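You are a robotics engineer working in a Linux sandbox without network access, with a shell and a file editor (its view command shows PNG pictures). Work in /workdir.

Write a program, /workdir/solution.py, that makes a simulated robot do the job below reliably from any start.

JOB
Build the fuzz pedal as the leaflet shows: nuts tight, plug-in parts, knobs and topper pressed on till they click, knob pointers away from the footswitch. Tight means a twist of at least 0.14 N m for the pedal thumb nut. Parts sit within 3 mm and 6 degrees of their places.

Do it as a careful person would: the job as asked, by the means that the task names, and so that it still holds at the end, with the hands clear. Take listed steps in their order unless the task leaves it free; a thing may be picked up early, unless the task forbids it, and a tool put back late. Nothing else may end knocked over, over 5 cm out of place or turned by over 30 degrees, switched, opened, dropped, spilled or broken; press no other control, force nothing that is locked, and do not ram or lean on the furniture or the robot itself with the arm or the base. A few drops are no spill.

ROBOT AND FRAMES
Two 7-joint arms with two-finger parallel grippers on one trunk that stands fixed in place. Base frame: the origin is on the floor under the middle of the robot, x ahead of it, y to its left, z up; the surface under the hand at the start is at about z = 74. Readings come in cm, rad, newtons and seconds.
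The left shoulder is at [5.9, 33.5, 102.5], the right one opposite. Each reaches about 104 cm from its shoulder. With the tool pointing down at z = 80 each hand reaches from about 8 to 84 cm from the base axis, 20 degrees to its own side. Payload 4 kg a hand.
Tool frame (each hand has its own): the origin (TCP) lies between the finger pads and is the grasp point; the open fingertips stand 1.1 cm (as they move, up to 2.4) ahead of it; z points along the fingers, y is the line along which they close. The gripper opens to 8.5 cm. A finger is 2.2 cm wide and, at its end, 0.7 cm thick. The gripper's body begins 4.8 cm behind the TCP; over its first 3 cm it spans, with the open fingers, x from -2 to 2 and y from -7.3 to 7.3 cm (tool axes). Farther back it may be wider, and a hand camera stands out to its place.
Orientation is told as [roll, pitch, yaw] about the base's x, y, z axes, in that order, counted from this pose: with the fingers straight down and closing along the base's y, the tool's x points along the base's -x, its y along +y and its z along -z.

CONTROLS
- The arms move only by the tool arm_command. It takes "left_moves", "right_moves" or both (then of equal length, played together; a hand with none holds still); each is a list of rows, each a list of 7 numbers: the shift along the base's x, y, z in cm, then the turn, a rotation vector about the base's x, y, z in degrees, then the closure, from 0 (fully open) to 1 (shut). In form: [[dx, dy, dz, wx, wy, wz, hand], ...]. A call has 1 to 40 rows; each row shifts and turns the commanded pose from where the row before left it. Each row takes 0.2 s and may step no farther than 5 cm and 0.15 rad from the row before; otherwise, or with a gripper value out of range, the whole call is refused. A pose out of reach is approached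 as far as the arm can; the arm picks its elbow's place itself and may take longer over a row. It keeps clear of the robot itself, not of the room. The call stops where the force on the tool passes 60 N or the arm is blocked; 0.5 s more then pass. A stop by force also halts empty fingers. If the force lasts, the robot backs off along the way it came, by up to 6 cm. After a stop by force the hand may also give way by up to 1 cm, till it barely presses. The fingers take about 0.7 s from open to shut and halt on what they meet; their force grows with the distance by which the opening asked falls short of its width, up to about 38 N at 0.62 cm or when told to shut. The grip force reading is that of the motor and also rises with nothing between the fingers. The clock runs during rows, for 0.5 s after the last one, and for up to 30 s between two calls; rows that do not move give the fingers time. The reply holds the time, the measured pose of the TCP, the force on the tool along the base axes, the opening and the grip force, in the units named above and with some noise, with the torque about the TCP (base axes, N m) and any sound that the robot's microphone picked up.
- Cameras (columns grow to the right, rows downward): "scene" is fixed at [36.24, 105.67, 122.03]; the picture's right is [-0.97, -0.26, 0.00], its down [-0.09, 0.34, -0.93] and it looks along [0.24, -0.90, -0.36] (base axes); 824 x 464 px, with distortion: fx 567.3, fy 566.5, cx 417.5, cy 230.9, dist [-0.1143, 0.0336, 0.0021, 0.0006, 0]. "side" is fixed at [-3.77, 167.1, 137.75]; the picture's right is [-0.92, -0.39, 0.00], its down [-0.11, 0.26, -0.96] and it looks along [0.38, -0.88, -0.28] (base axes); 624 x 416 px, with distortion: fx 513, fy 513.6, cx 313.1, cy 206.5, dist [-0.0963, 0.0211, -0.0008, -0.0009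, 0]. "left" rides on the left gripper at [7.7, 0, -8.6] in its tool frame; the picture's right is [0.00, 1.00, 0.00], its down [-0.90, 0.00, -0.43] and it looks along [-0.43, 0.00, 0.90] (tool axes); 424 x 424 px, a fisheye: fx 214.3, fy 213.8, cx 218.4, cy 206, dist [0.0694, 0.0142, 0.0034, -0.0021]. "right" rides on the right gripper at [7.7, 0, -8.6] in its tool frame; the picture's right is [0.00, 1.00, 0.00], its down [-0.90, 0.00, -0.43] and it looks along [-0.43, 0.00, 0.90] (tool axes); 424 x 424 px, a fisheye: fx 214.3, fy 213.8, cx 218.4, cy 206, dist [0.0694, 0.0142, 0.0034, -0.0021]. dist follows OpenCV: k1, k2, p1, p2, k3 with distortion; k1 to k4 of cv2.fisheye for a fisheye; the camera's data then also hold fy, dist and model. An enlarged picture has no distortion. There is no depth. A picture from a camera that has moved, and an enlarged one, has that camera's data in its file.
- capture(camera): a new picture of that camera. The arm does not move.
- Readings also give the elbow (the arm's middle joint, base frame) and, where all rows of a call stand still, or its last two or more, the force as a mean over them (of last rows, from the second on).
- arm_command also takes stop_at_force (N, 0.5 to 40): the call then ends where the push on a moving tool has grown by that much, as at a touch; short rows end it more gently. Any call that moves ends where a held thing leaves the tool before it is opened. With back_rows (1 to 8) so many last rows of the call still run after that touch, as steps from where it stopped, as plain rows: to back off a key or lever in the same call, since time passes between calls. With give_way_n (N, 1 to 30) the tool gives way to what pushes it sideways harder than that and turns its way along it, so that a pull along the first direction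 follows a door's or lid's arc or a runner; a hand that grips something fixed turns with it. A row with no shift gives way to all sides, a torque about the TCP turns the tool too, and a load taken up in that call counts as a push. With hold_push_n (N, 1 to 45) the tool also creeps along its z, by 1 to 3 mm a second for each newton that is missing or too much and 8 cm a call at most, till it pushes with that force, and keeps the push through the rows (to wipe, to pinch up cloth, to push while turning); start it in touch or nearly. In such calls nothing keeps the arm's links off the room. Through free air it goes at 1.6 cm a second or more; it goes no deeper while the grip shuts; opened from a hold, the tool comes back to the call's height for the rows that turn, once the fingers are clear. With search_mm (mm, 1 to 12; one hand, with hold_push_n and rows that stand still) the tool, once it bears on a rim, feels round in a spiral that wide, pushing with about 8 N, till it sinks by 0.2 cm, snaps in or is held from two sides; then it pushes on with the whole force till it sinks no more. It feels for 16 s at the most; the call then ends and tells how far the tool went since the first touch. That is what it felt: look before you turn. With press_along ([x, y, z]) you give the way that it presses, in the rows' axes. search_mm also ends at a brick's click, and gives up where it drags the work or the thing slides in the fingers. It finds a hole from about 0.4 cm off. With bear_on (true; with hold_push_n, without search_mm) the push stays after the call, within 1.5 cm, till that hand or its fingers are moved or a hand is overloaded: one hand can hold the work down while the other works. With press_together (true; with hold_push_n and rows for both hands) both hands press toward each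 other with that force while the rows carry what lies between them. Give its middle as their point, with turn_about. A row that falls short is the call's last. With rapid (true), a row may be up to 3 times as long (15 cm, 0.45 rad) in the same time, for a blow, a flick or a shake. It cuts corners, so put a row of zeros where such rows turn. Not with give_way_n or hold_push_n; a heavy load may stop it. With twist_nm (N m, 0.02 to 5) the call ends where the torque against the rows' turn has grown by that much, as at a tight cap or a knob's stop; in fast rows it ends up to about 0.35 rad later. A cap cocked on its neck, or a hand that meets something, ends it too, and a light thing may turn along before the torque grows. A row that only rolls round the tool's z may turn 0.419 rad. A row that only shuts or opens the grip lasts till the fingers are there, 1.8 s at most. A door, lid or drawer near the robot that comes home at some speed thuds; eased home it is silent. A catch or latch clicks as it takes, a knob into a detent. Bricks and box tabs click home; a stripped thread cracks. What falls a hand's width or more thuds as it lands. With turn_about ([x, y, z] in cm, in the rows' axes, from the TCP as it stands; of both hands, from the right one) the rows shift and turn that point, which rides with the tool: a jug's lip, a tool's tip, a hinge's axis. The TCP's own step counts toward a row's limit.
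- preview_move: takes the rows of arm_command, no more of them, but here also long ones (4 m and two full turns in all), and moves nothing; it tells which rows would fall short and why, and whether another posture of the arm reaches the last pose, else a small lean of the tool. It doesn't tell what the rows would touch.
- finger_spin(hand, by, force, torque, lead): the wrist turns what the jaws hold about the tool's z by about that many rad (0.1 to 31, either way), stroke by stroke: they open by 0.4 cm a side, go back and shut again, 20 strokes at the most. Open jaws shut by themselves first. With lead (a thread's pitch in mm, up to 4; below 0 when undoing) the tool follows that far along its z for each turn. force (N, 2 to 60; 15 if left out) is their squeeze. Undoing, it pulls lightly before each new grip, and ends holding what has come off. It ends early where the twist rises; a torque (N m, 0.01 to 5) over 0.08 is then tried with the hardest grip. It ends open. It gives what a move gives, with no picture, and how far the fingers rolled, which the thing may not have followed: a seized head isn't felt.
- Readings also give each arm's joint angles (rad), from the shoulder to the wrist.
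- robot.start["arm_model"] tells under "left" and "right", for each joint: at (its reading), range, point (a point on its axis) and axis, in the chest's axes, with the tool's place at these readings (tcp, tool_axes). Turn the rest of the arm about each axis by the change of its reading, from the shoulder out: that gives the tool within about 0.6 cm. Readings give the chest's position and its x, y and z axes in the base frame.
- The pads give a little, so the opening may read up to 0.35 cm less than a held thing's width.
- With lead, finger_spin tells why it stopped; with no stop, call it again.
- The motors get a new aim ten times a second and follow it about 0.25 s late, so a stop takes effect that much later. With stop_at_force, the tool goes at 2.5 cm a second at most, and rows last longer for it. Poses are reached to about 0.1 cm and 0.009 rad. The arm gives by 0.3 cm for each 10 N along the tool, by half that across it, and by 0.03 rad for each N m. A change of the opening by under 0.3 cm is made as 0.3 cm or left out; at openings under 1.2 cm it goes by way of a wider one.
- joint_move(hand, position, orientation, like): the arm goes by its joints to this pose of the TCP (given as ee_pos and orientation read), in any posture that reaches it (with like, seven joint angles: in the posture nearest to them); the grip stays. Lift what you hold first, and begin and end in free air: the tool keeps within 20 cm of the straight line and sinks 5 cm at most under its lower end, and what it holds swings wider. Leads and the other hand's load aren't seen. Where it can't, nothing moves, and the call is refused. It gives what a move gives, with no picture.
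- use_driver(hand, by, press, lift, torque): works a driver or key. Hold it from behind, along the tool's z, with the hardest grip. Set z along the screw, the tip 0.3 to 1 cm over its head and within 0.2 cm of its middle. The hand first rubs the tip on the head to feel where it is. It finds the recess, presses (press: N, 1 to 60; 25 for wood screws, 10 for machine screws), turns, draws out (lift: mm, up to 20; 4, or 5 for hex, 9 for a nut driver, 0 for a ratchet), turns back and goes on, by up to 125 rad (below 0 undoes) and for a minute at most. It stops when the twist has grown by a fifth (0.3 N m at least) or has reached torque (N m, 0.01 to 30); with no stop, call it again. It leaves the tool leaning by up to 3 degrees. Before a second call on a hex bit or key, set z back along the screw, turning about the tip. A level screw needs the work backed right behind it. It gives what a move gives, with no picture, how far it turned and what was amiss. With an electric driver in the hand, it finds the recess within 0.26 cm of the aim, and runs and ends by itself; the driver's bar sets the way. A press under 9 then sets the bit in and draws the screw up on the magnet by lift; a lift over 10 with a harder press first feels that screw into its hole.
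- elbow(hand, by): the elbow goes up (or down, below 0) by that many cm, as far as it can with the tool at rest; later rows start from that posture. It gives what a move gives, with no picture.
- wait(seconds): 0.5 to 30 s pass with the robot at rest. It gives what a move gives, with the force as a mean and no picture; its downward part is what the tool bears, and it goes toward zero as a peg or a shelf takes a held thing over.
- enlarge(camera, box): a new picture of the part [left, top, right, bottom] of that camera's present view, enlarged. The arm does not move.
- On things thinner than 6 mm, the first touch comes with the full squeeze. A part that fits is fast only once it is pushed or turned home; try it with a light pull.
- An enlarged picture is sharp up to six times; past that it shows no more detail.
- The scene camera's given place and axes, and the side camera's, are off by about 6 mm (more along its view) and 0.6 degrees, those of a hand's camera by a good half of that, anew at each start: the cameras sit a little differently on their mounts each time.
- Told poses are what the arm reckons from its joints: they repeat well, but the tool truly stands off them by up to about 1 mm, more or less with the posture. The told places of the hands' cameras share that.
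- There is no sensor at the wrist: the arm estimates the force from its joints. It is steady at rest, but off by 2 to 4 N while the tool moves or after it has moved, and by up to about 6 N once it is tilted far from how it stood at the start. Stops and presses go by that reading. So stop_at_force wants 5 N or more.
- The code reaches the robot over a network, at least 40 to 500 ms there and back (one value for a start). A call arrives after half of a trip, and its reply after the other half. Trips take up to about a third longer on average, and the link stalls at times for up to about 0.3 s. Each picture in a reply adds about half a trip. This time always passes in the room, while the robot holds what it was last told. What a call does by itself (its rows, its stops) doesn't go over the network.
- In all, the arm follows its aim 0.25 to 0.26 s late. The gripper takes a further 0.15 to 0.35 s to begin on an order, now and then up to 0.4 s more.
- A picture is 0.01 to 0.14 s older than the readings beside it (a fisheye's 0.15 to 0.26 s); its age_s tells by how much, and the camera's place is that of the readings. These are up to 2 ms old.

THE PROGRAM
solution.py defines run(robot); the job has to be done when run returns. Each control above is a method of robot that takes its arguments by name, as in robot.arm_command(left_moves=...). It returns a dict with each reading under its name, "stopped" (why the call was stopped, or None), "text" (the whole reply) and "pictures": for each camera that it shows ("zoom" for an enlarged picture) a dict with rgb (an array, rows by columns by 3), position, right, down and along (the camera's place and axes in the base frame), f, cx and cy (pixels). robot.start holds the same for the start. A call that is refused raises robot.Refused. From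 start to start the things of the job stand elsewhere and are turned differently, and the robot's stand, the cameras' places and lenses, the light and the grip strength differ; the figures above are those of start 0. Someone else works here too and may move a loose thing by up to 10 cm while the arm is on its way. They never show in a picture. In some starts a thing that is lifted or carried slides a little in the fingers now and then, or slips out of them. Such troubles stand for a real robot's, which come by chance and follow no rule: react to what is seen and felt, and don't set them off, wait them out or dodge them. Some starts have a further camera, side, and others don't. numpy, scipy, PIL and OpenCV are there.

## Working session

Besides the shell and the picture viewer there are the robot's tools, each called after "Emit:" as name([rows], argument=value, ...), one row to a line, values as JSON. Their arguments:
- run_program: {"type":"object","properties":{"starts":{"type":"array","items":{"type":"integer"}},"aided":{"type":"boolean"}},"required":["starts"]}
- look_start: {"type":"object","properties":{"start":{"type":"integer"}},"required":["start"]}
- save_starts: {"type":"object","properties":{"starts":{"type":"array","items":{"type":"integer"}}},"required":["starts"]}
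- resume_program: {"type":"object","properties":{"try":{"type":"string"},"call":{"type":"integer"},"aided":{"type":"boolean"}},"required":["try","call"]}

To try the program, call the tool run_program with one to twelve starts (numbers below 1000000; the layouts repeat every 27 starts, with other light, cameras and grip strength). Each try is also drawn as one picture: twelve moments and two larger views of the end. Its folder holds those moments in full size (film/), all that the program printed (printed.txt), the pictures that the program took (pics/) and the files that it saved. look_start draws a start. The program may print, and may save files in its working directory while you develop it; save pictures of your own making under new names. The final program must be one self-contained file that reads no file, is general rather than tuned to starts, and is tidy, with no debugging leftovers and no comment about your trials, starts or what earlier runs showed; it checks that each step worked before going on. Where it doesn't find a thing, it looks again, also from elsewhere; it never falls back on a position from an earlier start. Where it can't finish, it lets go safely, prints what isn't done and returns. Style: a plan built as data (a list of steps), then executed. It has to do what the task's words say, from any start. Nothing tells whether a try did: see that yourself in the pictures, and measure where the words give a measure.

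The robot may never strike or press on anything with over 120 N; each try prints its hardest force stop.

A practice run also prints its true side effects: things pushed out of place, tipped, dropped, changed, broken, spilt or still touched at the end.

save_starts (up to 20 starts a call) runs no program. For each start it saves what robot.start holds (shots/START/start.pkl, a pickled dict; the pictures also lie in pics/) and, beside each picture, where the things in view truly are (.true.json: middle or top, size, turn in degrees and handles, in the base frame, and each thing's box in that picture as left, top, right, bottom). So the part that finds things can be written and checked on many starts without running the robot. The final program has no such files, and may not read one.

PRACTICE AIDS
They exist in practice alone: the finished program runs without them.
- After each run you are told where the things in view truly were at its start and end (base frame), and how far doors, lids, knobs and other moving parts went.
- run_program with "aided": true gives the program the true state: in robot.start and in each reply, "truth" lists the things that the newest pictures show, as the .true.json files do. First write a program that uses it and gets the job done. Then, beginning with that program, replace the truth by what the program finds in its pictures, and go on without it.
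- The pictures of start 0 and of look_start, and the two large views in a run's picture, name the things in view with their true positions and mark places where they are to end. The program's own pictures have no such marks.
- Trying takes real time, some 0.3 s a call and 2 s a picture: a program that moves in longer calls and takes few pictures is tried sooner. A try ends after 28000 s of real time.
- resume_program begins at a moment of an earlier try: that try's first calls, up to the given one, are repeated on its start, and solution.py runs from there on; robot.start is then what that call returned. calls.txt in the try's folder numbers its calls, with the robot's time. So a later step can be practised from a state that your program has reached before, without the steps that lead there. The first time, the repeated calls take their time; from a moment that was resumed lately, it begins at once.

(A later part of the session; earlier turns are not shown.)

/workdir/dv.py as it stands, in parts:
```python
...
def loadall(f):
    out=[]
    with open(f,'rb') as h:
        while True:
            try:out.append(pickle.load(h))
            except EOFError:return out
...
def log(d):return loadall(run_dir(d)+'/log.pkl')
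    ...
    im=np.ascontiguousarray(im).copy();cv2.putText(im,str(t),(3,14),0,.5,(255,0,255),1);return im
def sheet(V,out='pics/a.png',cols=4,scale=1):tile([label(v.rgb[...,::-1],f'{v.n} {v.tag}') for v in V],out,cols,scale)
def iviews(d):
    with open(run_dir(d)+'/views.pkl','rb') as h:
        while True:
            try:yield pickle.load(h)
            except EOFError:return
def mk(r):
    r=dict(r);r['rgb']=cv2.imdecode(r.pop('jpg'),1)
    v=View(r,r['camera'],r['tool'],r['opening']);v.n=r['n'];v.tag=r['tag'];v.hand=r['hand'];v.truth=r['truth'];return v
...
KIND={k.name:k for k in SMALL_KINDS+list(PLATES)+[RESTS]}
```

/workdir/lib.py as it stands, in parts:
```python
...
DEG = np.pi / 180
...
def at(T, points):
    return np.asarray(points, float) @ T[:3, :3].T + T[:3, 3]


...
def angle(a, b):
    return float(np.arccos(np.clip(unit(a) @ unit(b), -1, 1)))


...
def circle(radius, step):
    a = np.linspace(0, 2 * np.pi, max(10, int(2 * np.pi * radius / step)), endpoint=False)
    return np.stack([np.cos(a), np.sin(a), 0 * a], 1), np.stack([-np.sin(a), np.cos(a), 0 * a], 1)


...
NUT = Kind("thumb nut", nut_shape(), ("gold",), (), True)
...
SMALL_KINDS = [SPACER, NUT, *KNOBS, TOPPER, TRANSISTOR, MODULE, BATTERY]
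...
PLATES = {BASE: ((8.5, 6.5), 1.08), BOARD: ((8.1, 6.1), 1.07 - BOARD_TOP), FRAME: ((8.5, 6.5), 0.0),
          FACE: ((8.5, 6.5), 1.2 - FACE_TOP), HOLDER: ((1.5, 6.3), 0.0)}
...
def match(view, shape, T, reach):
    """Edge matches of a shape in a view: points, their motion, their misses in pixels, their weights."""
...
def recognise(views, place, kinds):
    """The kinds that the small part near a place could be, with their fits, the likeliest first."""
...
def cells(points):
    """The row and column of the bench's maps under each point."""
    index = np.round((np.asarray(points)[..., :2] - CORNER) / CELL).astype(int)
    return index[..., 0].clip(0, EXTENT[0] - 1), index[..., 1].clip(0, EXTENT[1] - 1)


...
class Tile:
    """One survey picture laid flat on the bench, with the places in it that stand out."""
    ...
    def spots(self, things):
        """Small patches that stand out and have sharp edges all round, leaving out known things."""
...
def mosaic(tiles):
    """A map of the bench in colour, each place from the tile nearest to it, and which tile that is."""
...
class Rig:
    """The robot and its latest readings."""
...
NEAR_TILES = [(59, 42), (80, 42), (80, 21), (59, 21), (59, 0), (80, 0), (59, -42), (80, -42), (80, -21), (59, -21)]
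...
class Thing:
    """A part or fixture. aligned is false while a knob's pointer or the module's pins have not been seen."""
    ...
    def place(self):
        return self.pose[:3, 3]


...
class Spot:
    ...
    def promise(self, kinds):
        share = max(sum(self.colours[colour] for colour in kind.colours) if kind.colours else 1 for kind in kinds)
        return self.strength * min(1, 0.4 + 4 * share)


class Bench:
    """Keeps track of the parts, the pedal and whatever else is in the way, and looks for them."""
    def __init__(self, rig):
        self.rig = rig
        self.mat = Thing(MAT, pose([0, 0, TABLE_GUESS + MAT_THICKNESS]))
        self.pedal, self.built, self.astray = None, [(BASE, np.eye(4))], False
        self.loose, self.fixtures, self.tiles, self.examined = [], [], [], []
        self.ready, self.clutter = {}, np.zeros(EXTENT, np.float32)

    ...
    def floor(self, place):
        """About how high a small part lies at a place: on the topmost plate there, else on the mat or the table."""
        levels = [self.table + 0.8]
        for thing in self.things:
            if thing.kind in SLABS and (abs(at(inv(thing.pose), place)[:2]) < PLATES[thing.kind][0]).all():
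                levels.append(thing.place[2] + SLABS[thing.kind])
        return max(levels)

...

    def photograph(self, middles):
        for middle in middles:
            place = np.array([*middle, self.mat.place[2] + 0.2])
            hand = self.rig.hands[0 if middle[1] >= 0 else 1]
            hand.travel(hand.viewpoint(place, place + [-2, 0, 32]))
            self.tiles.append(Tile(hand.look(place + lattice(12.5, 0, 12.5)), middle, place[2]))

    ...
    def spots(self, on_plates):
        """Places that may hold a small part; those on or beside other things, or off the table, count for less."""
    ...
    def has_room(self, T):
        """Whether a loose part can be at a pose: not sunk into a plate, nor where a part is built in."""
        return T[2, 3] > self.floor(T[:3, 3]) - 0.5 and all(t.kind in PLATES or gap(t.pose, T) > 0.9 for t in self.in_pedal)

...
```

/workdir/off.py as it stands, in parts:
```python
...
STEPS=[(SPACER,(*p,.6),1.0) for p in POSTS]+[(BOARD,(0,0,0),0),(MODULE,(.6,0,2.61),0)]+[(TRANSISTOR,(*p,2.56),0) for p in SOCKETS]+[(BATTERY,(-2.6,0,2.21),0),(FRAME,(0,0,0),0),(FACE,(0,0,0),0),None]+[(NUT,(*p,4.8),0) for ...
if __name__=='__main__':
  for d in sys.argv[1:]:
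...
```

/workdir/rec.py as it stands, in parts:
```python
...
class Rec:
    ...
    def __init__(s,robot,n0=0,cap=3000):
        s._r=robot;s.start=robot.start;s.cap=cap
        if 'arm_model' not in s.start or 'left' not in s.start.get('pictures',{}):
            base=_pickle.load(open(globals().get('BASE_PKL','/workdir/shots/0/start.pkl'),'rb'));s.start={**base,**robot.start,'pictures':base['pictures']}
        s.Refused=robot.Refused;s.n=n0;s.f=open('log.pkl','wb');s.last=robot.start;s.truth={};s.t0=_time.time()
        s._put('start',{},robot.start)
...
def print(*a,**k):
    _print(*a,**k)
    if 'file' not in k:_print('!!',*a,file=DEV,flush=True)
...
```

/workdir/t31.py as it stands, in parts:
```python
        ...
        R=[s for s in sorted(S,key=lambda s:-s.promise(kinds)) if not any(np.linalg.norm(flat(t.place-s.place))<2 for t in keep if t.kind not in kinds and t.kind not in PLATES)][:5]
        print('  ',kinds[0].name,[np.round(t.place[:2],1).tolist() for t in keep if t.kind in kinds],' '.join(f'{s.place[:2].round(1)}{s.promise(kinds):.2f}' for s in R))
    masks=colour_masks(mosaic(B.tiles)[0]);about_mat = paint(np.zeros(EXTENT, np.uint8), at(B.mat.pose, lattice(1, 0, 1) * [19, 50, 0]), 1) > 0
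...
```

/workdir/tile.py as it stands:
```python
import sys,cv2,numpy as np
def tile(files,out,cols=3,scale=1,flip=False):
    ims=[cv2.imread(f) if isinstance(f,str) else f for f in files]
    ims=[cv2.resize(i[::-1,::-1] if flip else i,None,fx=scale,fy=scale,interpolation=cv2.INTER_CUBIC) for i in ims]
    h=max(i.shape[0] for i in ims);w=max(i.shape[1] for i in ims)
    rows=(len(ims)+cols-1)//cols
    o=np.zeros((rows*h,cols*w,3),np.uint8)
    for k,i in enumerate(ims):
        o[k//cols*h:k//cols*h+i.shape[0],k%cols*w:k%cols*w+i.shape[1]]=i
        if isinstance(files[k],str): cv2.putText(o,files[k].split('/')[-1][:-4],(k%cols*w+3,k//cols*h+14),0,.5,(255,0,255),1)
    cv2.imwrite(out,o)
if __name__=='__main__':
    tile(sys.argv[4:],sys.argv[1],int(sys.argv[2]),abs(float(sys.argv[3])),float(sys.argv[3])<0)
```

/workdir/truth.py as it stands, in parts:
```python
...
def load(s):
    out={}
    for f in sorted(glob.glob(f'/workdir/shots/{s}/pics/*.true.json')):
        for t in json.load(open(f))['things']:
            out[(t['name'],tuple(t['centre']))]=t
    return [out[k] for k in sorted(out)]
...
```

```bash
cd /workdir && grep -n "STATE\|^!!\|^STOCK" runs/025_start22/dev.txt | cut -c1-120 | tr '\n' ';'; echo; sed -n '/== step 13/,$p' runs/025_start22/dev.txt | cut -c1-230 | head -70; tail -5 runs/025_start22/dev.txt | cut -c1-200
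```

```text
12:STATE 1 call 14 real 26 cpu 1;227:STOCK call 333 lacking ['thumb nut'];228:STATE S333 call 333 real 1100 cpu 218;229:STATE 2 call 333 real 1100 cpu 218;235:!! Trying to lay the spacer: the spacer is no longer where it was.;386:STOCK call 562 lacking ['thumb nut'];387:STATE S562 call 562 real 1982 cpu 356;410:STATE 3 call 581 real 2028 cpu 358;437:STATE 4 call 602 real 2088 cpu 361;446:!! Trying to lay the spacer: the spacer did not come up: stopped in row 3 (left hand): the held thing left the tool;;590:STOCK call 823 lacking ['thumb nut'];591:STATE S823 call 823 real 2764 cpu 512;602:!! Trying to lay the spacer: the left hand was stopped on its way: stopped in row 13 (left hand): the held thing lef;757:STOCK call 1064 lacking ['thumb nut'];758:STATE S1064 call 1064 real 3550 cpu 666;786:STATE 5 call 1086 real 3629 cpu 668;813:STATE 6 call 1105 real 3674 cpu 670;842:STATE 7 call 1125 real 3737 cpu 672;890:STATE 8 call 1168 real 3919 cpu 685;936:STATE 9 call 1209 real 4092 cpu 695;985:STATE 10 call 1252 real 4302 cpu 712;1011:STATE 11 call 1273 real 4354 cpu 714;1013:STATE 12 call 1273 real 4354 cpu 714;1038:STATE 13 call 1293 real 4402 cpu 716;1063:STATE 14 call 1313 real 4455 cpu 718;1071:!! TIME CAP;
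== step 13 lay the face plate
  1294 t3043 travel<hover r [ 45.89 -45.44 100.37] F [-0.5  1.3  0.8] w 1.28  
  1295 t3048 travel<hover l [71.9   3.11 87.43] F [ 0.1 -0.6  1.5] w 1.71  
  1296 fit sight_pedal S:circuit board 0.76 n526 d [ 0.006 -0.063 -0.014] r [-0.   0.  -0.1] at [72.496  2.491 76.197]
PICK face plate [74.058 35.493 72.056] t0 l c0.5 -90/15>-90/15 (0.00,1.05) w0.70 -> [72.49   2.554 76.212] t0
  1297 t3053 travel<hover l [73.42 36.08 83.39] F [-0.6 -1.2  2. ] w 1.71  
  1298 fit confirm face plate 0.96 n231 d [0.039 0.022 0.092] r [ 0.  -0.5 -0.1] at [74.097 35.515 72.148]
  1299 t3056 steady<take_hold l [73.66 36.09 81.68] F [ 0.4 -1.9  3.1] w 1.71  
  1300 t3058 steady<take_hold l [73.82 35.88 81.86] F [ 0.7 -0.9  1.8] w 1.71  
  1301 t3060 descend<take_hold l [74.21 35.93 79.75] F [0.3 0.3 1.2] w 1.71  
  1302 t3061 set_opening<take_hold l [74.19 35.94 79.73] F [0.3 0.5 1.1] w 0.81  
  1303 t3062 pick_up<_rpick l [74.21 35.91 82.19] F [ 0.7 -1.6 -0.5] w 0.81  
  1304 t3068 travel<line_up l [72.65  3.17 86.3 ] F [-0.1 -2.   0.1] w 0.81  
  1305 fit look_at_load face plate 0.94 n219 d [ 0.006  0.042 -0.043] r [-1.7 -0.  -0.6] at [-1.504  1.619  7.24 ]
  1306 t3069 line_up<lay l [72.63  2.96 86.56] F [-0.7 -1.8 -0.7] w 0.81  
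  1307 t3071 steady<line_up l [72.62  2.91 86.05] F [-0.5 -1.   0.2] w 0.81  
  1308 t3073 descend<sink l [72.67  2.9  83.81] F [-0.4 -1.8  0.3] w 0.81  
  1309 t3074 descend<sink l [72.67  2.89 83.81] F [-0.2 -1.6  1.3] w 0.81  
  1310 t3076 set_opening<let_go l [72.65  2.91 83.69] F [-0.4 -1.7  1.7] w 1.59  
  1311 t3077 let_go<lay l [72.08  2.88 86.13] F [ 0.7 -1.2  0.8] w 1.59  
  1312 t3079 look_at_seat<lay l [72.07  2.9  88.67] F [ 0.2 -2.1  1.5] w 1.59  
  1313 fit look_at_seat face plate 0.85 n230 d [ 0.091 -0.006  0.046] r [-0.  -0.1 -0. ] at [72.589  2.487 76.243]
   T pedal base [72.5, 2.5, 78.3] -90.0 0
   T pedal face plate [72.6, 2.5, 81.4] -90.0 0
STATE 14 call 1313 real 4455 cpu 718
== step 17 screw the thumb nut
  1314 t3085 travel<hover l [72.14  2.65 87.79] F [ 0.7 -1.2  0.7] w 1.59  
  1315 fit sight_pedal S:face plate 0.90 n210 d [ 0.077 -0.01   0.016] r [-0.   0.  -0.1] at [72.575  2.483 76.213]
  1316 t3088 steady<take_hold l [72.49  2.58 86.1 ] F [ 1.1 -0.9  1.4] w 1.59  
  1317 t3089 descend<take_hold l [72.84  2.6  83.87] F [ 1.9 -1.4  1.9] w 1.59  
  1318 t3091 set_opening<take_hold l [72.75  2.59 83.92] F [-1.  -1.   1.9] w 0.81  
  1319 t3096 slide_pedal<screw l [63.17  2.82 84.32] F [13.3 -1.2  2.9] w 0.81  
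!! TIME CAP
  1316 t3088 steady<take_hold l [72.49  2.58 86.1 ] F [ 1.1 -0.9  1.4] w 1.59  
  1317 t3089 descend<take_hold l [72.84  2.6  83.87] F [ 1.9 -1.4  1.9] w 1.59  
  1318 t3091 set_opening<take_hold l [72.75  2.59 83.92] F [-1.  -1.   1.9] w 0.81  
  1319 t3096 slide_pedal<screw l [63.17  2.82 84.32] F [13.3 -1.2  2.9] w 0.81  
!! TIME CAP
```

```bash
cd /workdir && grep " rec " runs/025_start22/dev.txt | head -52 | cut -c1-110 | awk '{printf "%s |", $0} NR%2==0{print ""}'; cat > sv.py <<'EOF'
"""python3 sv.py rundir firstcall stateName [kind]: redo the survey's spots offline"""
from dv import *
import sys
from types import SimpleNamespace as NS
def bench_of(d,state,n0,ntiles=10):
    S=pickle.load(open(f'{d}/state{state}.pkl','rb'))
    rig=Rig(NS(start=pickle.load(open(d+'/start.pkl','rb'))));B=Bench(rig)
    B.mat.pose=S['mat'];B.pedal=S['pedal'];B.clutter=S['clutter'].astype(np.float32);B.astray=False
    B.loose=[Thing(KIND[n],T,a) for n,T,a in S['loose']];B.fixtures=[Thing(KIND[n],T) for n,T in S['fixtures']]
    B.built=[(KIND[n],T) for n,T in S['built']]
    if n0 is not None:
        V=[]
        for r in iviews(d):
            if r['n']>=n0 and r['tag']=='photograph':V.append(mk(r))
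            if len(V)==ntiles:break
        B.tiles=[Tile(v,m,B.mat.place[2]+.2) for v,m in zip(V,NEAR_TILES)]
    return B
if __name__=='__main__':
    B=bench_of('runs/'+sys.argv[1],sys.argv[3],int(sys.argv[2]))
    kinds=[k for k in SMALL_KINDS if len(sys.argv)<5 or sys.argv[4] in k.name]
    keep=B.loose;B.loose=[t for t in keep if t.kind in PLATES]
    rgb,src=mosaic(B.tiles);im=rgb[..., ::-1].copy()
    S=sorted(B.spots(False),key=lambda s:-s.promise(kinds))[:50]
    for s in S:
        r,c=cells(s.place);cv2.circle(im,(int(c),int(r)),14,(255,0,255),1)
    im=np.ascontiguousarray(im[::-1,::-1][150:720,150:1350])
    for s in S:
        r,c=cells(s.place);cv2.putText(im,f'{s.promise(kinds):.2f}',(1499-int(c)-150+10,799-int(r)-150),0,.4,(0,255,255),1)
    cv2.imwrite('pics/a.png',im)
EOF
python3 sv.py 025_start22 0 2 nut
```

```text
  37 rec [ 58.6 -25.3] battery 0.76 t0; topper 0.40 t74; 10.4s |  44 rec [58.9 24.6] thumb nut 0.81 t0; 1.1s |
  50 rec [54.9 26.9] thumb nut 0.83 t0; 1.3s |  57 rec [ 52.4 -22.9] module 0.74 t76; topper 0.47 t74; 14.4s |
  64 rec [55.4 19.5] thumb nut 0.81 t0; 1.2s |  71 rec [ 67.6 -29.8] teal knob 0.87 t0; 1.2s |
  77 rec [ 80.2 -25. ] black knob 0.85 t0; 1.1s |  83 rec [ 90.1 -22.5] topper 0.68 t1; spacer 0.30 t78; 2.7s |
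  90 rec [63.4 30.1] spacer 0.80 t0; 0.7s |  97 rec [ 70.9 -37. ] red knob 0.95 t0; 0.9s |
  104 rec [88.6 51.1] transistor 0.31 t2; topper 0.29 t91; 9.4s |  110 rec [66.5 47.7] spacer 0.85 t0; 0.6s |
  116 rec [57.6 42.6] spacer 0.86 t0; 0.6s |  123 rec [50.5 -9.6] thumb nut 0.71 t0; topper 0.48 t21; 9.3s |
  129 rec [57.6 -3.2] spacer 0.91 t0; 0.7s |  135 rec [ 78.2 -28.4] transistor 0.63 t88; spacer 0.28 t62; 4.1s |
  142 rec [64.  15.1] transistor 0.64 t93; spacer 0.29 t19; 6.2s |  149 rec [96.8 -4.9] topper 0.45 t88; transistor 0.38 t83; 4.4s |
  155 rec [90.8 -4.4] transistor 0.45 t159; topper 0.34 t19; 4.1s |  161 rec [91.2 -8.7] transistor 0.48 t8; topper 0.36 t91; 3.3s |
  169 rec [ 53.7 -33. ] transistor 0.32 t18; topper 0.31 t91; 2.3s |  175 rec [95.3 -7.1] topper 0.59 t86; spacer 0.53 t84; 4.8s |
  181 rec [95.4 -8.7] spacer 0.42 t77; topper 0.33 t74; 3.3s |  187 rec [ 84.4 -32.9] topper 0.34 t81; transistor 0.34 t31; 2.3s |
  193 rec [ 83.4 -49.4] spacer 0.44 t83; transistor 0.42 t68; 4.6s |  199 rec [ 83.6 -41.5] transistor 0.46 t9; module 0.38 t42; 11.5s |
  205 rec [ 78.8 -45.8] spacer 0.44 t97; transistor 0.44 t20; 4.2s |  211 rec [ 81.1 -49.4] transistor 0.43 t89; spacer 0.41 t96; 3.9s |
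  217 rec [ 76.3 -45.7] transistor 0.43 t83; spacer 0.41 t84; 3.7s |  234 rec [90.4 59.4] transistor 0.31 t10; topper 0.29 t73; 10.5s |
  241 rec [ 65.5 -56.4] battery 0.37 t87; topper 0.32 t69; 9.8s |  247 rec [ 79.7 -56.1] topper 0.31 t70; transistor 0.29 t16; 3.3s |
  253 rec [ 71.3 -57.2] transistor 0.29 t18; topper 0.27 t68; 9.1s |  259 rec [ 56.7 -57.4] topper 0.24 t69; transistor 0.22 t85; 2.2s |
  265 rec [ 53.3 -56.3] topper 0.30 t71; transistor 0.26 t16; 2.1s |  271 rec [ 54.9 -55.9] topper 0.30 t90; transistor 0.28 t10; 2.0s |
  277 rec [ 49.9 -54.8] topper 0.31 t102; transistor 0.29 t23; 2.2s |  283 rec [ 79.1 -37.9] module 0.47 t13; transistor 0.45 t7; 13.2s |
  289 rec [ 74.9 -55.7] topper 0.37 t73; transistor 0.29 t73; 8.0s |  296 rec [95.3  6.8] transistor 0.52 t26; topper 0.46 t99; 4.4s |
  303 rec [ 90.9 -14.7] topper 0.24 t90; transistor 0.22 t98; 2.1s |  309 rec [ 73.2 -37.8] transistor 0.34 t35; topper 0.28 t90; 3.0s |
  315 rec [ 73.1 -45.9] transistor 0.36 t148; topper 0.28 t88; 2.3s |  322 rec [95.3 11.7] transistor 0.34 t8; spacer 0.32 t93; 4.1s |
  329 rec [ 78.  -49.3] transistor 0.37 t146; topper 0.35 t90; 2.4s |  339 rec [57.5 -3.2]  0.0s |
  368 rec [57.9  4.6] spacer 0.91 t0; 0.8s |  374 rec [88.7 51. ] transistor 0.30 t6; topper 0.30 t90; 9.8s |
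  381 rec [50.5 -9.7] thumb nut 0.75 t0; 1.0s |  387 rec [93.2 -4. ] transistor 0.48 t169; topper 0.45 t89; 3.1s |
  393 rec [93.4 -8.3] transistor 0.50 t174; topper 0.37 t88; 3.3s |  402 rec [93.3 24.6] transistor 0.38 t177; topper 0.36 t86; 2.6s |
```

View /workdir/pics/a.png

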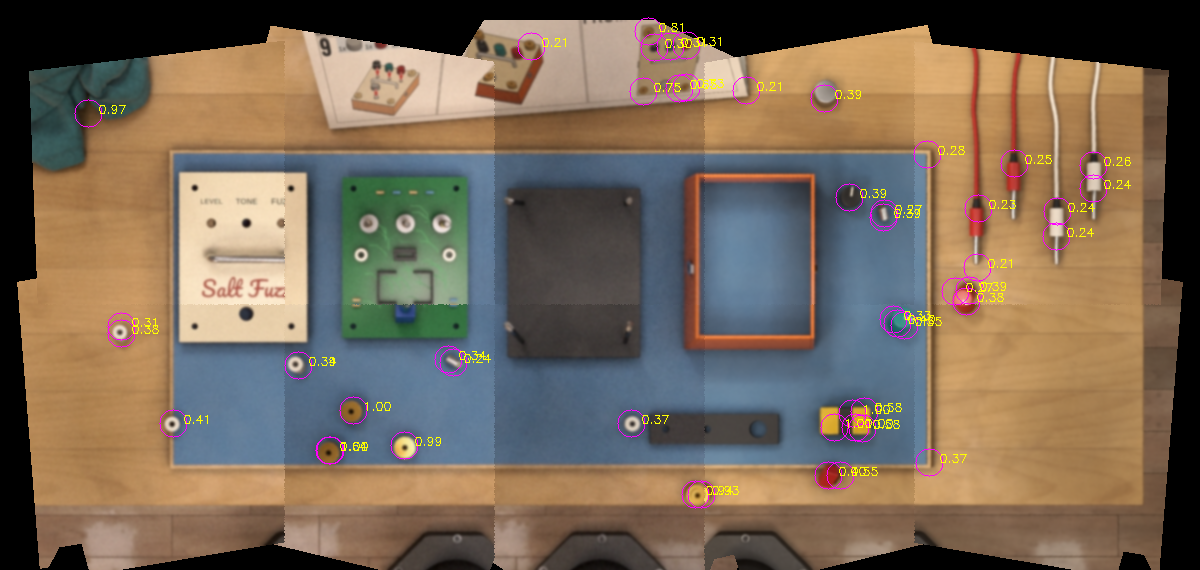

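```bash
cd /workdir && cat > t32.py <<'EOF'
from sv import *
import glob,re
for d in sorted(glob.glob('runs/025_start*')+glob.glob('runs/024_start*')):
    f=d+'/state2.pkl' if '025' in d else sorted(glob.glob(d+'/stateS*.pkl'),key=lambda f:int(re.findall(r'S(\d+)',f)[0]))[0]
    S=pickle.load(open(f,'rb'));out=[]
    names=[n for n,T,a in S['loose']]
    for n,T,a in S['loose']:
        k=KIND[n]
        if k in PLATES:continue
        low=at(T,k.hull)[:,2].min()
        if names.count(n)>{'spacer':4,'thumb nut':4,'transistor':2}.get(n,1) and n!='x' and (T[0,3]>86 or T[1,3]<-38) or min(abs(low-74),abs(low-75.1))>.25:out.append(f'{n} {T[:3,3].round(1)} low{low:.1f} t{angle(T[:3,2],Z)/DEG:.0f}')
    print(d[5:],round(S['mat'][2,3],2),len(names),'; '.join(out))
EOF
python3 t32.py; cat > t33.py <<'EOF'
from sv import *
d='runs/025_start22'
B=bench_of(d,'2',None)
for n in (123,381):
    V=[mk(r) for r in iviews(d) if n<=r['n']<=n+5][:3]
    f=recognise(V,np.array([50.5,-9.6,75.3]),[NUT]);T=f[0][1].pose;print(T[:3,3],f[0][1].score,B.floor(T[:3,3]),B.has_room(T),angle(T[:3,2],Z)/DEG)
EOF
python3 t33.py
```

```text
024_start10 75.09 19 
024_start11 75.09 18 
024_start12 75.09 20 topper [93.5  4.9 77.1] low75.9 t96
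024_start13 75.09 18 
024_start2 75.09 19 
024_start4 75.09 19 
024_start6 75.09 19 
024_start7 75.1 19 
024_start8 75.09 19 
024_start9 75.1 19 
025_start14 75.09 25 topper [ 89.8 -19.9  74.6] low74.0 t0; spacer [96.3 -5.6 77.2] low76.5 t90; topper [96.5 10.4 77.5] low76.3 t90; spacer [ 81.5 -44.5  74.7] low74.0 t90; topper [94.5 24.4 76.3] low75.1 t90; transistor [93.6 11.1 76.7] low75.6 t26
025_start15 75.09 19 
025_start16 75.09 19 
025_start17 75.09 20 transistor [94.   6.  76.4] low75.3 t11
025_start18 75.09 19 
025_start19 75.09 21 spacer [ 81.5 -54.6  74.7] low74.0 t90; spacer [ 76.8 -50.8  74.7] low74.0 t90
025_start20 75.09 19 
025_start21 75.09 20 transistor [ 81.5 -54.8  74.5] low74.0 t90
025_start22 75.09 20 topper [ 90.8 -22.7  74.6] low74.0 t0; topper [95.6 -5.8 76.3] low75.1 t90; transistor [95.7  7.2 74.4] low73.3 t27
025_start23 75.1 19 
[50.335 -9.834 74.247] 0.7141268482533576 74.7871270793347 False 0.4764517453435592
[50.343 -9.831 74.268] 0.7540789281385878 74.7871270793347 False 0.18704332053395295
```

```bash
cd /workdir && grep " rec \|^!!\|^PICK\|^STOCK\|fit confirm" runs/025_start19/dev.txt | head -60 | cut -c1-130; python3 - <<'EOF'
from dv import *
L=loadall('runs/025_start22/log.pkl')
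for n,name,k,q in L[120:130]:
    for t in q.get('truth') or []:
        if 'nut' in t['name'] and t['centre'][0]<51:print(t);break
    else:continue
    break
V=[mk(r) for r in iviews('runs/025_start22') if 123<=r['n']<=128][:3]
cv2.imwrite('pics/a.png',np.hstack([cv2.resize(v.rgb,(400,400))[...,::-1] for v in V]))
EOF
```

```text
  37 rec [ 54.9 -28.4] battery 0.76 t1; thumb nut 0.41 t88; 9.3s
  44 rec [60.9 10.3] thumb nut 0.81 t0; 1.4s
  51 rec [ 94.8 -29.2] topper 0.75 t1; spacer 0.30 t81; 1.8s
  57 rec [ 60.3 -35.7] red knob 0.91 t0; 1.5s
  63 rec [ 58.2 -41.4] teal knob 0.95 t0; spacer 0.18 t51; 1.9s
  70 rec [53.4 18. ] thumb nut 0.78 t0; 1.3s
  77 rec [57.3 -5.6] thumb nut 0.76 t0; 1.3s
  83 rec [ 60.1 -14.5] thumb nut 0.84 t0; 1.1s
  89 rec [ 77.5 -30.6] black knob 0.91 t0; 1.1s
  95 rec [ 53.2 -20.1] module 0.83 t91; topper 0.57 t86; 14.3s
  102 rec [60.7 47.5] spacer 0.89 t0; 0.6s
  108 rec [88.7 46.1] transistor 0.29 t20; topper 0.29 t91; 3.5s
  114 rec [63.7 14.9] spacer 0.92 t0; 1.1s
  120 rec [54.1 28.1] spacer 0.92 t179; 0.6s
  127 rec [97.9 -0.3] topper 0.33 t76; spacer 0.33 t92; 3.2s
  133 rec [53.9 -6.4] transistor 0.69 t89; topper 0.37 t104; 4.8s
  140 rec [53.4  9. ] transistor 0.65 t90; spacer 0.34 t72; 4.3s
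  147 rec [ 81. -54.] spacer 0.50 t91; transistor 0.43 t78; 8.8s
  153 rec [ 78.7 -50.4] transistor 0.39 t145; topper 0.38 t90; 10.8s
  159 rec [ 76.4 -50.4] spacer 0.57 t89; transistor 0.45 t84; 11.7s
  166 rec [53.2 38.8] spacer 0.76 t178; 0.7s
STOCK call 170 lacking []
PICK spacer [63.727 14.988 75.69 ] t0 l c2.2 0/15>-41/15 (-0.15,0.15) w1.40 -> [76.359  2.736 77.238] t0
  172 fit confirm spacer 0.03 n103 d [ 0.005  0.003 -0.   ] r [0. 0. 0.] at [63.732 14.991 75.69 ]
!! Trying to lay the spacer: the spacer is no longer where it was.
PICK spacer [54.024 27.953 75.69 ] t180 l c1.6 45/15>-30/15 (-0.60,0.30) w1.40 -> [76.359  2.736 77.238] t180
  174 fit confirm spacer 0.96 n103 d [0.014 0.046 0.   ] r [ 0. -0. -0.] at [54.038 27.999 75.69 ]
PICK spacer [52.911 38.692 74.59 ] t180 l c2.4 105/25>-30/25 (-0.75,0.30) w1.40 -> [76.364 -7.327 77.177] t180
  193 fit confirm spacer 0.95 n102 d [ 0.015  0.027 -0.   ] r [-0.  0.  0.] at [52.926 38.719 74.59 ]
PICK spacer [60.993 47.53  74.59 ] t0 l c1.2 120/0>-129/0 (0.00,0.45) w1.40 -> [62.327  2.666 77.172] t0
  213 fit confirm spacer 0.90 n103 d [-0.008  0.044 -0.   ] r [-0.  0. -0.] at [60.984 47.574 74.59 ]
PICK spacer [ 76.815 -50.75   74.69 ] t90 r c0.5 0/5>90/5 (0.30,0.30) w1.40 -> [ 66.   -32.5   75.94] t90
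  235 fit confirm spacer 0.46 n104 d [ 0.033 -0.018  0.   ] r [ 0.  -0.   0.1] at [ 76.848 -50.768  74.69 ]
  248 rec [ 66.  -32.5] spacer 0.48 t89; 0.9s
!! Trying to lay the spacer: the spacer did not stay where it was set down.
PICK spacer [ 81.457 -54.551  74.69 ] t90 r c2.9 1/15>45/15 (0.15,0.30) w1.40 -> [59.   23.5  75.94] t90
  254 fit confirm spacer 0.06 n104 d [-0.026 -0.06   0.   ] r [-0.  0. -0.] at [ 81.432 -54.611  74.69 ]
!! Trying to lay the spacer: the spacer is no longer where it was.
  256 rec [ 81.5 -54.6]  0.0s
  284 rec [ 65.2 -32.3] spacer 0.47 t88; transistor 0.43 t102; 11.0s
  290 rec [ 66.1 -31. ] spacer 0.51 t81; topper 0.44 t92; 9.6s
  297 rec [62.2 21.2] spacer 0.92 t0; 0.6s
STOCK call 301 lacking []
PICK spacer [62.341 21.056 75.69 ] t0 l c1.4 90/5>-75/5 (-0.30,0.45) w1.40 -> [62.384 -7.297 77.258] t0
  303 fit confirm spacer 0.94 n104 d [ 0.006  0.008 -0.   ] r [-0. -0. -0.] at [62.348 21.064 75.69 ]
PICK circuit board [73.952 14.479 74.69 ] t0 l c1.0 0/0>0/0 (0.00,0.60) w1.80 -> [69.296 -2.322 76.093] t0
  325 fit confirm circuit board 0.91 n644 d [-0.048  0.016  0.028] r [ 0.2 -0.   0.1] at [73.904 14.495 74.719]
PICK module [ 53.219 -20.496  75.68 ] t90 l c0.7 -13/5>-135/5 (0.00,0.30) w2.20 -> [59.   23.5  75.83] t90
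  346 fit confirm module 0.62 n120 d [ 0.012  0.03  -0.   ] r [-0.  -0.  -0.3] at [ 53.231 -20.465  75.68 ]
  359 rec [59.  23.5] module 0.82 t89; 7.3s
PICK module [59.102 23.534 75.68 ] t90 l c5.1 -134/-55>0/35 (0.30,-0.30) w2.20 -> [69.919 -2.3   78.676] t0
  365 fit confirm module 0.72 n120 d [ 0.054  0.06  -0.002] r [-0.   0.  -1.5] at [59.156 23.594 75.678]
PICK transistor [53.841 -6.83  75.6  ] t90 l c0.1 -10/0>-135/0 (0.00,0.30) w0.95 -> [59.   23.5  75.75] t90
  400 fit confirm transistor 0.67 n141 d [ 0.071  0.108 -0.   ] r [0.  0.  0.5] at [53.913 -6.723 75.6  ]
  412 rec [59.  23.5] transistor 0.61 t89; 2.2s
PICK transistor [58.973 23.452 75.6  ] t90 l c6.4 -134/-55>-90/35 (0.60,0.00) w0.95 -> [69.94   1.886 78.686] t0
  418 fit confirm transistor 0.73 n138 d [0.004 0.044 0.   ] r [-0.   0.  -0.2] at [58.978 23.496 75.6  ]
PICK transistor [53.282  8.628 75.6  ] t90 l c6.4 -116/-55>30/35 (0.60,0.00) w0.95 -> [70.026 -6.63  78.724] t0
  442 fit confirm transistor 0.65 n138 d [-0.008 -0.121 -0.001] r [-0.   0.  -3.8] at [53.274  8.507 75.599]
PICK battery [ 56.047 -29.507  75.905] t0 r c2.1 69/5>0/5 (0.00,0.00) w4.80 -> [66.837 -2.394 78.362] t0
{'name': 'pedal thumb nut', 'centre': [50.3, -9.8, 74.6], 'size': [2.1, 2.1, 1.2], 'yaw': -156.0, 'tilt': 180, 'foot_top_z': [74.0, 75.2]}
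```

View /workdir/pics/a.png

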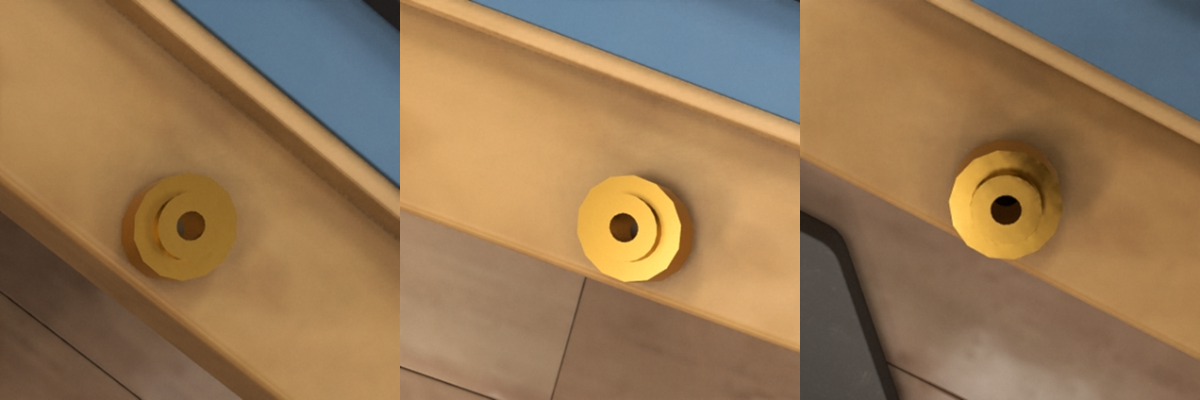

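```bash
cd /workdir && cat dv.py | head -50; cat > t34.py <<'EOF'
import glob,re,collections,numpy as np,pickle
from dv import loadall
R=collections.defaultdict(list)
for d in sorted(glob.glob('runs/02[2-5]_start*')):
    try:L={n:q for n,name,k,q in loadall(d+'/log.pkl')}
    except Exception as e:continue
    for l in open(d+'/dev.txt'):
        m=re.match(r'\s+(\d+) rec \[\s*(\S+)\s+(\S+)\s*\] ([a-z ]+) (\S+) t(\d+);',l)
        if not m:continue
        n,x,y,k,s,t=int(m[1]),float(m[2]),float(m[3]),m[4],float(m[5]),int(m[6])
        tr=[t for j in range(n-3,n+6) for t in (L.get(j,{}).get('truth') or []) if k.split()[-1] in t['name'] and np.hypot(t['centre'][0]-x,t['centre'][1]-y)<1.8]
        if s>.44:R[k].append((s,bool(tr),x,y,t,d[5:].replace('_start','/')))
for k,v in R.items():
    real=sorted(s for s,r,*_ in v if r)
    print(k,'real',len(real),real[:8])
    o=sorted([e for e in v if not e[1]],reverse=True)
    if k in('topper',) or 'knob' in k:o=[e for e in o if e[0]<.7]
    print('   other',' '.join(f'{s}({x:.0f},{y:.0f} t{t} {d})' for s,r,x,y,t,d in o[:16]))
EOF
python3 t34.py
```

```text
from lib import *
import pickle,glob
from tile import tile
np.set_printoptions(precision=3,suppress=True,linewidth=170)
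def told(p):
    R=np.stack([p['right'],p['down'],p['along']],1);u,_,vt=np.linalg.svd(R)
    return pose(p['position'],u@vt)
NOM=pose([7.69,0,-8.59],np.stack([[0,1,0],unit([-.9027,0,-.4303]),unit([-.4303,0,.9027])],1))
def oldview(f,opening=8.53,fix=np.eye(4)):
    p=pickle.load(open(f,'rb'));c=told(p)
    return View(p,c@fix,c@inv(NOM),opening)
def draw(v,items,scale=2,crop=None,gamma=.8):
    im=cv2.resize((255*(v.rgb[...,::-1]/255.)**gamma).astype(np.uint8),None,fx=scale,fy=scale,interpolation=cv2.INTER_CUBIC)
    allp=[]
    for k,(s,T) in enumerate(items):
        _,uv,_=v.outline(s,T)
        for u in (uv+.5)*scale-.5:
            cv2.circle(im,tuple(int(round(a*16)) for a in u),12,[(255,0,255),(0,255,255),(0,0,255),(255,255,0)][k%4],-1,cv2.LINE_AA,4);allp.append(u)
    if crop and allp:
        c=((np.min(allp,0)+np.max(allp,0))/2).astype(int)
        im=cv2.getRectSubPix(im,(crop,crop),(float(c[0]),float(c[1])))
    return im
def loadall(f):
    out=[]
    with open(f,'rb') as h:
        while True:
            try:out.append(pickle.load(h))
            except EOFError:return out
def run_dir(k):
    return sorted(glob.glob(f'/workdir/runs/{int(k):03d}_*'))[-1] if str(k).isdigit() else k
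def views(d):
    out=[]
    for r in loadall(run_dir(d)+'/views.pkl'):
        r['rgb']=cv2.imdecode(r.pop('jpg'),1)
        v=View(r,r['camera'],r['tool'],r['opening']);v.n=r['n'];v.tag=r['tag'];v.hand=r['hand'];v.truth=r['truth'];out.append(v)
    return out
def log(d):return loadall(run_dir(d)+'/log.pkl')
def label(im,t):
    im=np.ascontiguousarray(im).copy();cv2.putText(im,str(t),(3,14),0,.5,(255,0,255),1);return im
def sheet(V,out='pics/a.png',cols=4,scale=1):tile([label(v.rgb[...,::-1],f'{v.n} {v.tag}') for v in V],out,cols,scale)
def iviews(d):
    with open(run_dir(d)+'/views.pkl','rb') as h:
        while True:
            try:yield pickle.load(h)
            except EOFError:return
def mk(r):
    r=dict(r);r['rgb']=cv2.imdecode(r.pop('jpg'),1)
    v=View(r,r['camera'],r['tool'],r['opening']);v.n=r['n'];v.tag=r['tag'];v.hand=r['hand'];v.truth=r['truth'];return v
def pick(d,n,count=1):
    out=[]
thumb nut real 148 [0.58, 0.59, 0.65, 0.65, 0.66, 0.66, 0.67, 0.67]
   other 0.73(52,-22 t0 024/11)
black knob real 11 [0.85, 0.86, 0.89, 0.89, 0.9, 0.93, 0.93, 0.93]
   other 0.65(65,-8 t77 024/11) 0.46(86,-37 t83 024/13)
battery real 31 [0.68, 0.68, 0.69, 0.7, 0.71, 0.71, 0.71, 0.72]
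   other 0.78(53,-25 t1 024/10) 0.76(58,-32 t2 024/8)
red knob real 0 []
   other 
module real 53 [0.69, 0.7, 0.7, 0.71, 0.74, 0.74, 0.74, 0.75]
   other 0.48(79,-38 t18 025/22) 0.47(79,-38 t8 025/22) 0.47(79,-38 t13 025/22)
teal knob real 0 []
   other 
spacer real 148 [0.53, 0.59, 0.6, 0.62, 0.64, 0.66, 0.66, 0.68]
   other 0.57(76,-50 t89 025/19) 0.56(65,32 t98 024/10) 0.55(97,-7 t85 025/14) 0.52(97,9 t93 023/5) 0.51(81,-44 t90 025/14) 0.51(66,-31 t81 025/19) 0.5(81,-54 t91 025/19) 0.48(66,-32 t89 025/19) 0.47(65,-32 t88 025/19) 0.46(97,-2 t104 025/14)
topper real 0 []
   other 0.69(90,-31 t0 025/18) 0.69(90,-26 t1 022/4) 0.68(90,-22 t1 025/22) 0.68(85,-37 t0 023/3) 0.68(85,-37 t1 022/3) 0.68(81,-38 t1 025/17) 0.68(81,-35 t1 024/12) 0.68(76,-32 t1 023/0) 0.67(93,-32 t3 024/7) 0.67(81,-38 t1 024/10) 0.64(64,6 t21 024/10) 0.63(60,-28 t87 025/15) 0.59(95,-7 t86 025/22) 0.59(86,-32 t89 025/23) 0.51(97,11 t88 025/22) 0.51(95,11 t84 025/22)
transistor real 214 [0.56, 0.57, 0.57, 0.58, 0.58, 0.58, 0.58, 0.58]
   other 0.7(61,8 t116 024/10) 0.63(68,13 t105 024/10) 0.61(59,14 t110 024/10) 0.59(62,18 t17 024/10) 0.59(58,11 t137 024/10) 0.57(94,9 t17 025/22) 0.56(94,-4 t15 025/22) 0.55(54,21 t92 024/10) 0.52(95,7 t26 025/22) 0.52(93,12 t26 025/14) 0.51(95,6 t10 025/17) 0.5(94,-6 t14 025/22) 0.5(93,-8 t174 025/22) 0.49(84,-37 t9 025/14) 0.49(81,-54 t85 025/21) 0.48(97,7 t10 023/5)
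```

```bash
cd /workdir && grep -H " rec .*\] \(spacer 0\.\(5[3-9]\|6[0-9]\)\|thumb nut 0\.\(5\|6[0-7]\)\)" runs/02[2-5]*/dev.txt | cut -c6-130
```

```text
022_start3/dev.txt:  122 rec [50.5  5. ] thumb nut 0.67 t0; transistor 0.44 t7; 6.9s
023_start5/dev.txt:  56 rec [53.6 20.9] thumb nut 0.66 t1; topper 0.41 t14; 10.4s
023_start5/dev.txt:  76 rec [53.8  9.3] thumb nut 0.66 t1; topper 0.43 t14; 9.4s
023_start5/dev.txt:  120 rec [57.9 39.6] spacer 0.68 t89; transistor 0.35 t89; 3.6s
024_start10/dev.txt:  519 rec [65.2 31.9] spacer 0.56 t98; topper 0.34 t79; 3.0s
024_start11/dev.txt:  50 rec [62.8  7.1] thumb nut 0.67 t0; topper 0.43 t15; 11.2s
024_start11/dev.txt:  70 rec [53.4  3.2] thumb nut 0.58 t0; topper 0.38 t9; 8.6s
024_start11/dev.txt:  84 rec [55.6 10.7] spacer 0.66 t0; transistor 0.43 t19; 4.7s
024_start11/dev.txt:  90 rec [52.2 28.7] spacer 0.59 t89; topper 0.36 t73; 2.8s
024_start11/dev.txt:  104 rec [67. 45.] spacer 0.53 t162; transistor 0.42 t16; 2.7s
024_start11/dev.txt:  124 rec [55.1 43.9] spacer 0.66 t179; transistor 0.44 t7; 3.5s
024_start11/dev.txt:  429 rec [78.4  3.3] spacer 0.60 t3; transistor 0.48 t5; 5.8s
024_start11/dev.txt:  658 rec [78.4  3.3] spacer 0.64 t177; transistor 0.48 t8; 4.5s
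024_start11/dev.txt:  672 rec [68.5 44.5] spacer 0.62 t176; transistor 0.35 t151; 2.4s
024_start11/dev.txt:  692 rec [53.6  1.6] thumb nut 0.65 t0; topper 0.32 t86; 6.7s
024_start12/dev.txt:  109 rec [ 50.4 -13. ] thumb nut 0.67 t0; transistor 0.48 t12; 9.3s
024_start6/dev.txt:  176 rec [53.9 10.6] thumb nut 0.59 t179; topper 0.33 t34; 8.7s
024_start6/dev.txt:  201 rec [ 51.6 -20.1] thumb nut 0.67 t90; transistor 0.46 t12; 9.2s
024_start7/dev.txt:  38 rec [58.6  4.6] thumb nut 0.67 t0; topper 0.44 t14; 9.5s
024_start7/dev.txt:  58 rec [52.1 23.7] thumb nut 0.65 t33; topper 0.45 t4; 10.4s
025_start14/dev.txt:  129 rec [96.6 -6.6] spacer 0.55 t85; transistor 0.39 t123; 3.5s
025_start19/dev.txt:  159 rec [ 76.4 -50.4] spacer 0.57 t89; transistor 0.45 t84; 11.7s
```

```bash
cd /workdir && sed -n '/== step 9/,/== step 10/p' runs/025_start20/dev.txt | grep " rec \|^!!\|^PICK\|^STOCK\|fit \|let_go<" | cut -c1-170 | head -50
```

```text
PICK transistor [ 52.357 -29.82   74.569] t180 r c4.0 0/0>-117/0 (0.75,0.45) w0.97 -> [ 59.5   -37.     75.819] t180
  442 fit confirm transistor 0.69 n121 d [-0.051  0.011  0.   ] r [-0.  0.  0.] at [ 52.306 -29.809  74.569]
  448 fit look_at_load transistor 0.80 n73 d [-0.032  0.002 -0.02 ] r [ 0.1 -1.   0. ] at [0.817 0.002 1.95 ]
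  448 fit look_at_load transistor 0.67 n73 d [-0.022  0.003 -0.015] r [ 0. -0. -0.] at [0.828 0.003 1.954]
  452 t930 let_go<set_down r [ 56.81 -34.48  85.95] F [-0.1 -1.4 -0.2] w 1.72  
  454 rec [ 59.5 -37. ] transistor 0.10 t77; 1.2s
!! Trying to press the transistor: the transistor did not stay where it was set down.
  460 rec [ 59.5 -37. ] transistor 0.07 t74; 1.6s
  489 rec [89.  41.1] transistor 0.29 t21; topper 0.29 t85; 4.5s
  496 rec [ 57.3 -35.2] transistor 0.75 t178; spacer 0.28 t23; 5.7s
STOCK call 500 lacking []
PICK transistor [ 57.366 -35.233  75.669] t180 r c3.2 90/0>-104/0 (0.00,0.30) w1.02 -> [ 59.5   -37.     75.819] t180
  502 fit confirm transistor 0.67 n122 d [-0.007 -0.03   0.   ] r [-0.  0.  0.] at [ 57.359 -35.263  75.669]
  509 fit look_at_load transistor 0.73 n66 d [-0.032  0.002 -0.046] r [ 0.  -1.2  0. ] at [-0.041  0.002  2.095]
  509 fit look_at_load transistor 0.55 n66 d [-0.03   0.    -0.021] r [0. 0. 0.] at [-0.039  0.     2.121]
  513 t1060 let_go<set_down r [ 59.49 -36.94  80.25] F [ 0.5 -0.6  0.8] w 1.72  
  515 rec [ 59.5 -37. ] transistor 0.74 t179; 1.6s
PICK transistor [ 59.519 -36.955  75.669] t180 r c3.2 90/0>-116/0 (0.00,0.30) w1.02 -> [ 59.5   -37.     75.819] t180
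  521 fit confirm transistor 0.66 n122 d [ 0.004 -0.068  0.   ] r [ 0. -0.  0.] at [ 59.523 -37.023  75.669]
  528 fit look_at_load transistor 0.71 n72 d [-0.023  0.003 -0.037] r [ 0.1 -1.   0. ] at [-0.072  0.003  2.094]
  528 fit look_at_load transistor 0.61 n72 d [-0.023  0.002 -0.016] r [ 0. -0. -0.] at [-0.072  0.002  2.116]
  532 t1105 let_go<set_down r [ 59.48 -37.02  80.22] F [-0.8 -0.2 -0.3] w 1.72  
  534 rec [ 59.5 -37. ] transistor 0.74 t178; 1.1s
PICK transistor [ 59.488 -37.097  75.669] t180 r c3.2 90/0>-81/0 (0.00,0.30) w1.02 -> [ 59.5   -37.     75.819] t180
  540 fit confirm transistor 0.67 n122 d [-0.003 -0.043  0.   ] r [-0.  0.  0.] at [ 59.485 -37.14   75.669]
  547 fit look_at_load transistor 0.69 n73 d [ 0.005  0.007 -0.018] r [ 0.1 -1.1  0. ] at [-0.039  0.007  2.143]
  547 fit look_at_load transistor 0.60 n72 d [-0.     0.002  0.   ] r [-0. -0. -0.] at [-0.045  0.002  2.162]
  551 t1147 let_go<set_down r [ 59.49 -37.06  80.29] F [-0.9 -0.5 -0.4] w 1.68  
  553 rec [ 59.5 -37. ] transistor 0.70 t178; 1.8s
PICK transistor [ 59.544 -37.059  75.669] t180 r c3.2 90/0>88/0 (0.00,0.30) w1.02 -> [ 59.5   -37.     75.819] t180
  559 fit confirm transistor 0.68 n122 d [-0.014 -0.051  0.   ] r [-0. -0.  0.] at [ 59.529 -37.11   75.669]
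  565 fit look_at_load transistor 0.81 n66 d [-0.012  0.002 -0.019] r [-0.  -1.2 -0. ] at [-0.03   0.002  2.102]
  565 fit look_at_load transistor 0.68 n67 d [-0.007 -0.001 -0.008] r [ 0. -0.  0.] at [-0.025 -0.001  2.114]
  569 t1185 let_go<set_down r [ 59.47 -37.08  80.22] F [ 0.  -0.6 -0.2] w 1.72  
  571 rec [ 59.5 -37. ] transistor 0.75 t179; 1.3s
PICK transistor [ 59.45  -36.945  75.669] t180 r c3.2 90/0>-107/0 (0.00,0.30) w1.02 -> [ 59.5   -37.     75.819] t180
  577 fit confirm transistor 0.65 n121 d [-0.001 -0.041  0.   ] r [-0. -0.  0.] at [ 59.449 -36.987  75.669]
  584 fit look_at_load transistor 0.75 n67 d [-0.029 -0.001 -0.032] r [ 0.  -1.1  0. ] at [-0.019 -0.001  2.16 ]
  584 fit look_at_load transistor 0.61 n67 d [-0.023 -0.001 -0.017] r [-0. -0.  0.] at [-0.013 -0.001  2.175]
  588 t1228 let_go<set_down r [ 59.51 -37.04  80.24] F [-0.6  0.6 -0.1] w 1.72  
  590 rec [ 59.5 -37. ] transistor 0.77 t179; 1.3s
!! Trying to press the transistor: the transistor does not come to lie the right way.
PICK transistor [ 59.52  -37.071  75.669] t180 r c3.2 90/0>72/0 (0.00,0.30) w1.02 -> [ 59.5   -37.     75.819] t180
  596 fit confirm transistor 0.65 n122 d [ 0.002 -0.041  0.   ] r [-0. -0.  0.] at [ 59.522 -37.111  75.669]
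  602 fit look_at_load transistor 0.78 n72 d [-0.014  0.003  0.004] r [ 0.  -1.1  0. ] at [0.075 0.003 2.145]
  602 fit look_at_load transistor 0.68 n72 d [-0.     0.001 -0.002] r [ 0. -0. -0.] at [0.089 0.001 2.139]
  606 t1265 let_go<set_down r [ 59.47 -37.19  80.28] F [ 0.2 -0.9 -1.2] w 1.72  
  608 rec [ 59.5 -37. ] transistor 0.72 t178; 1.6s
PICK transistor [ 59.482 -37.014  75.669] t180 r c3.2 90/0>102/0 (0.00,0.30) w1.02 -> [ 59.5   -37.     75.819] t180
  614 fit confirm transistor 0.66 n122 d [ 0.023 -0.055  0.   ] r [-0. -0.  0.] at [ 59.504 -37.069  75.669]
```

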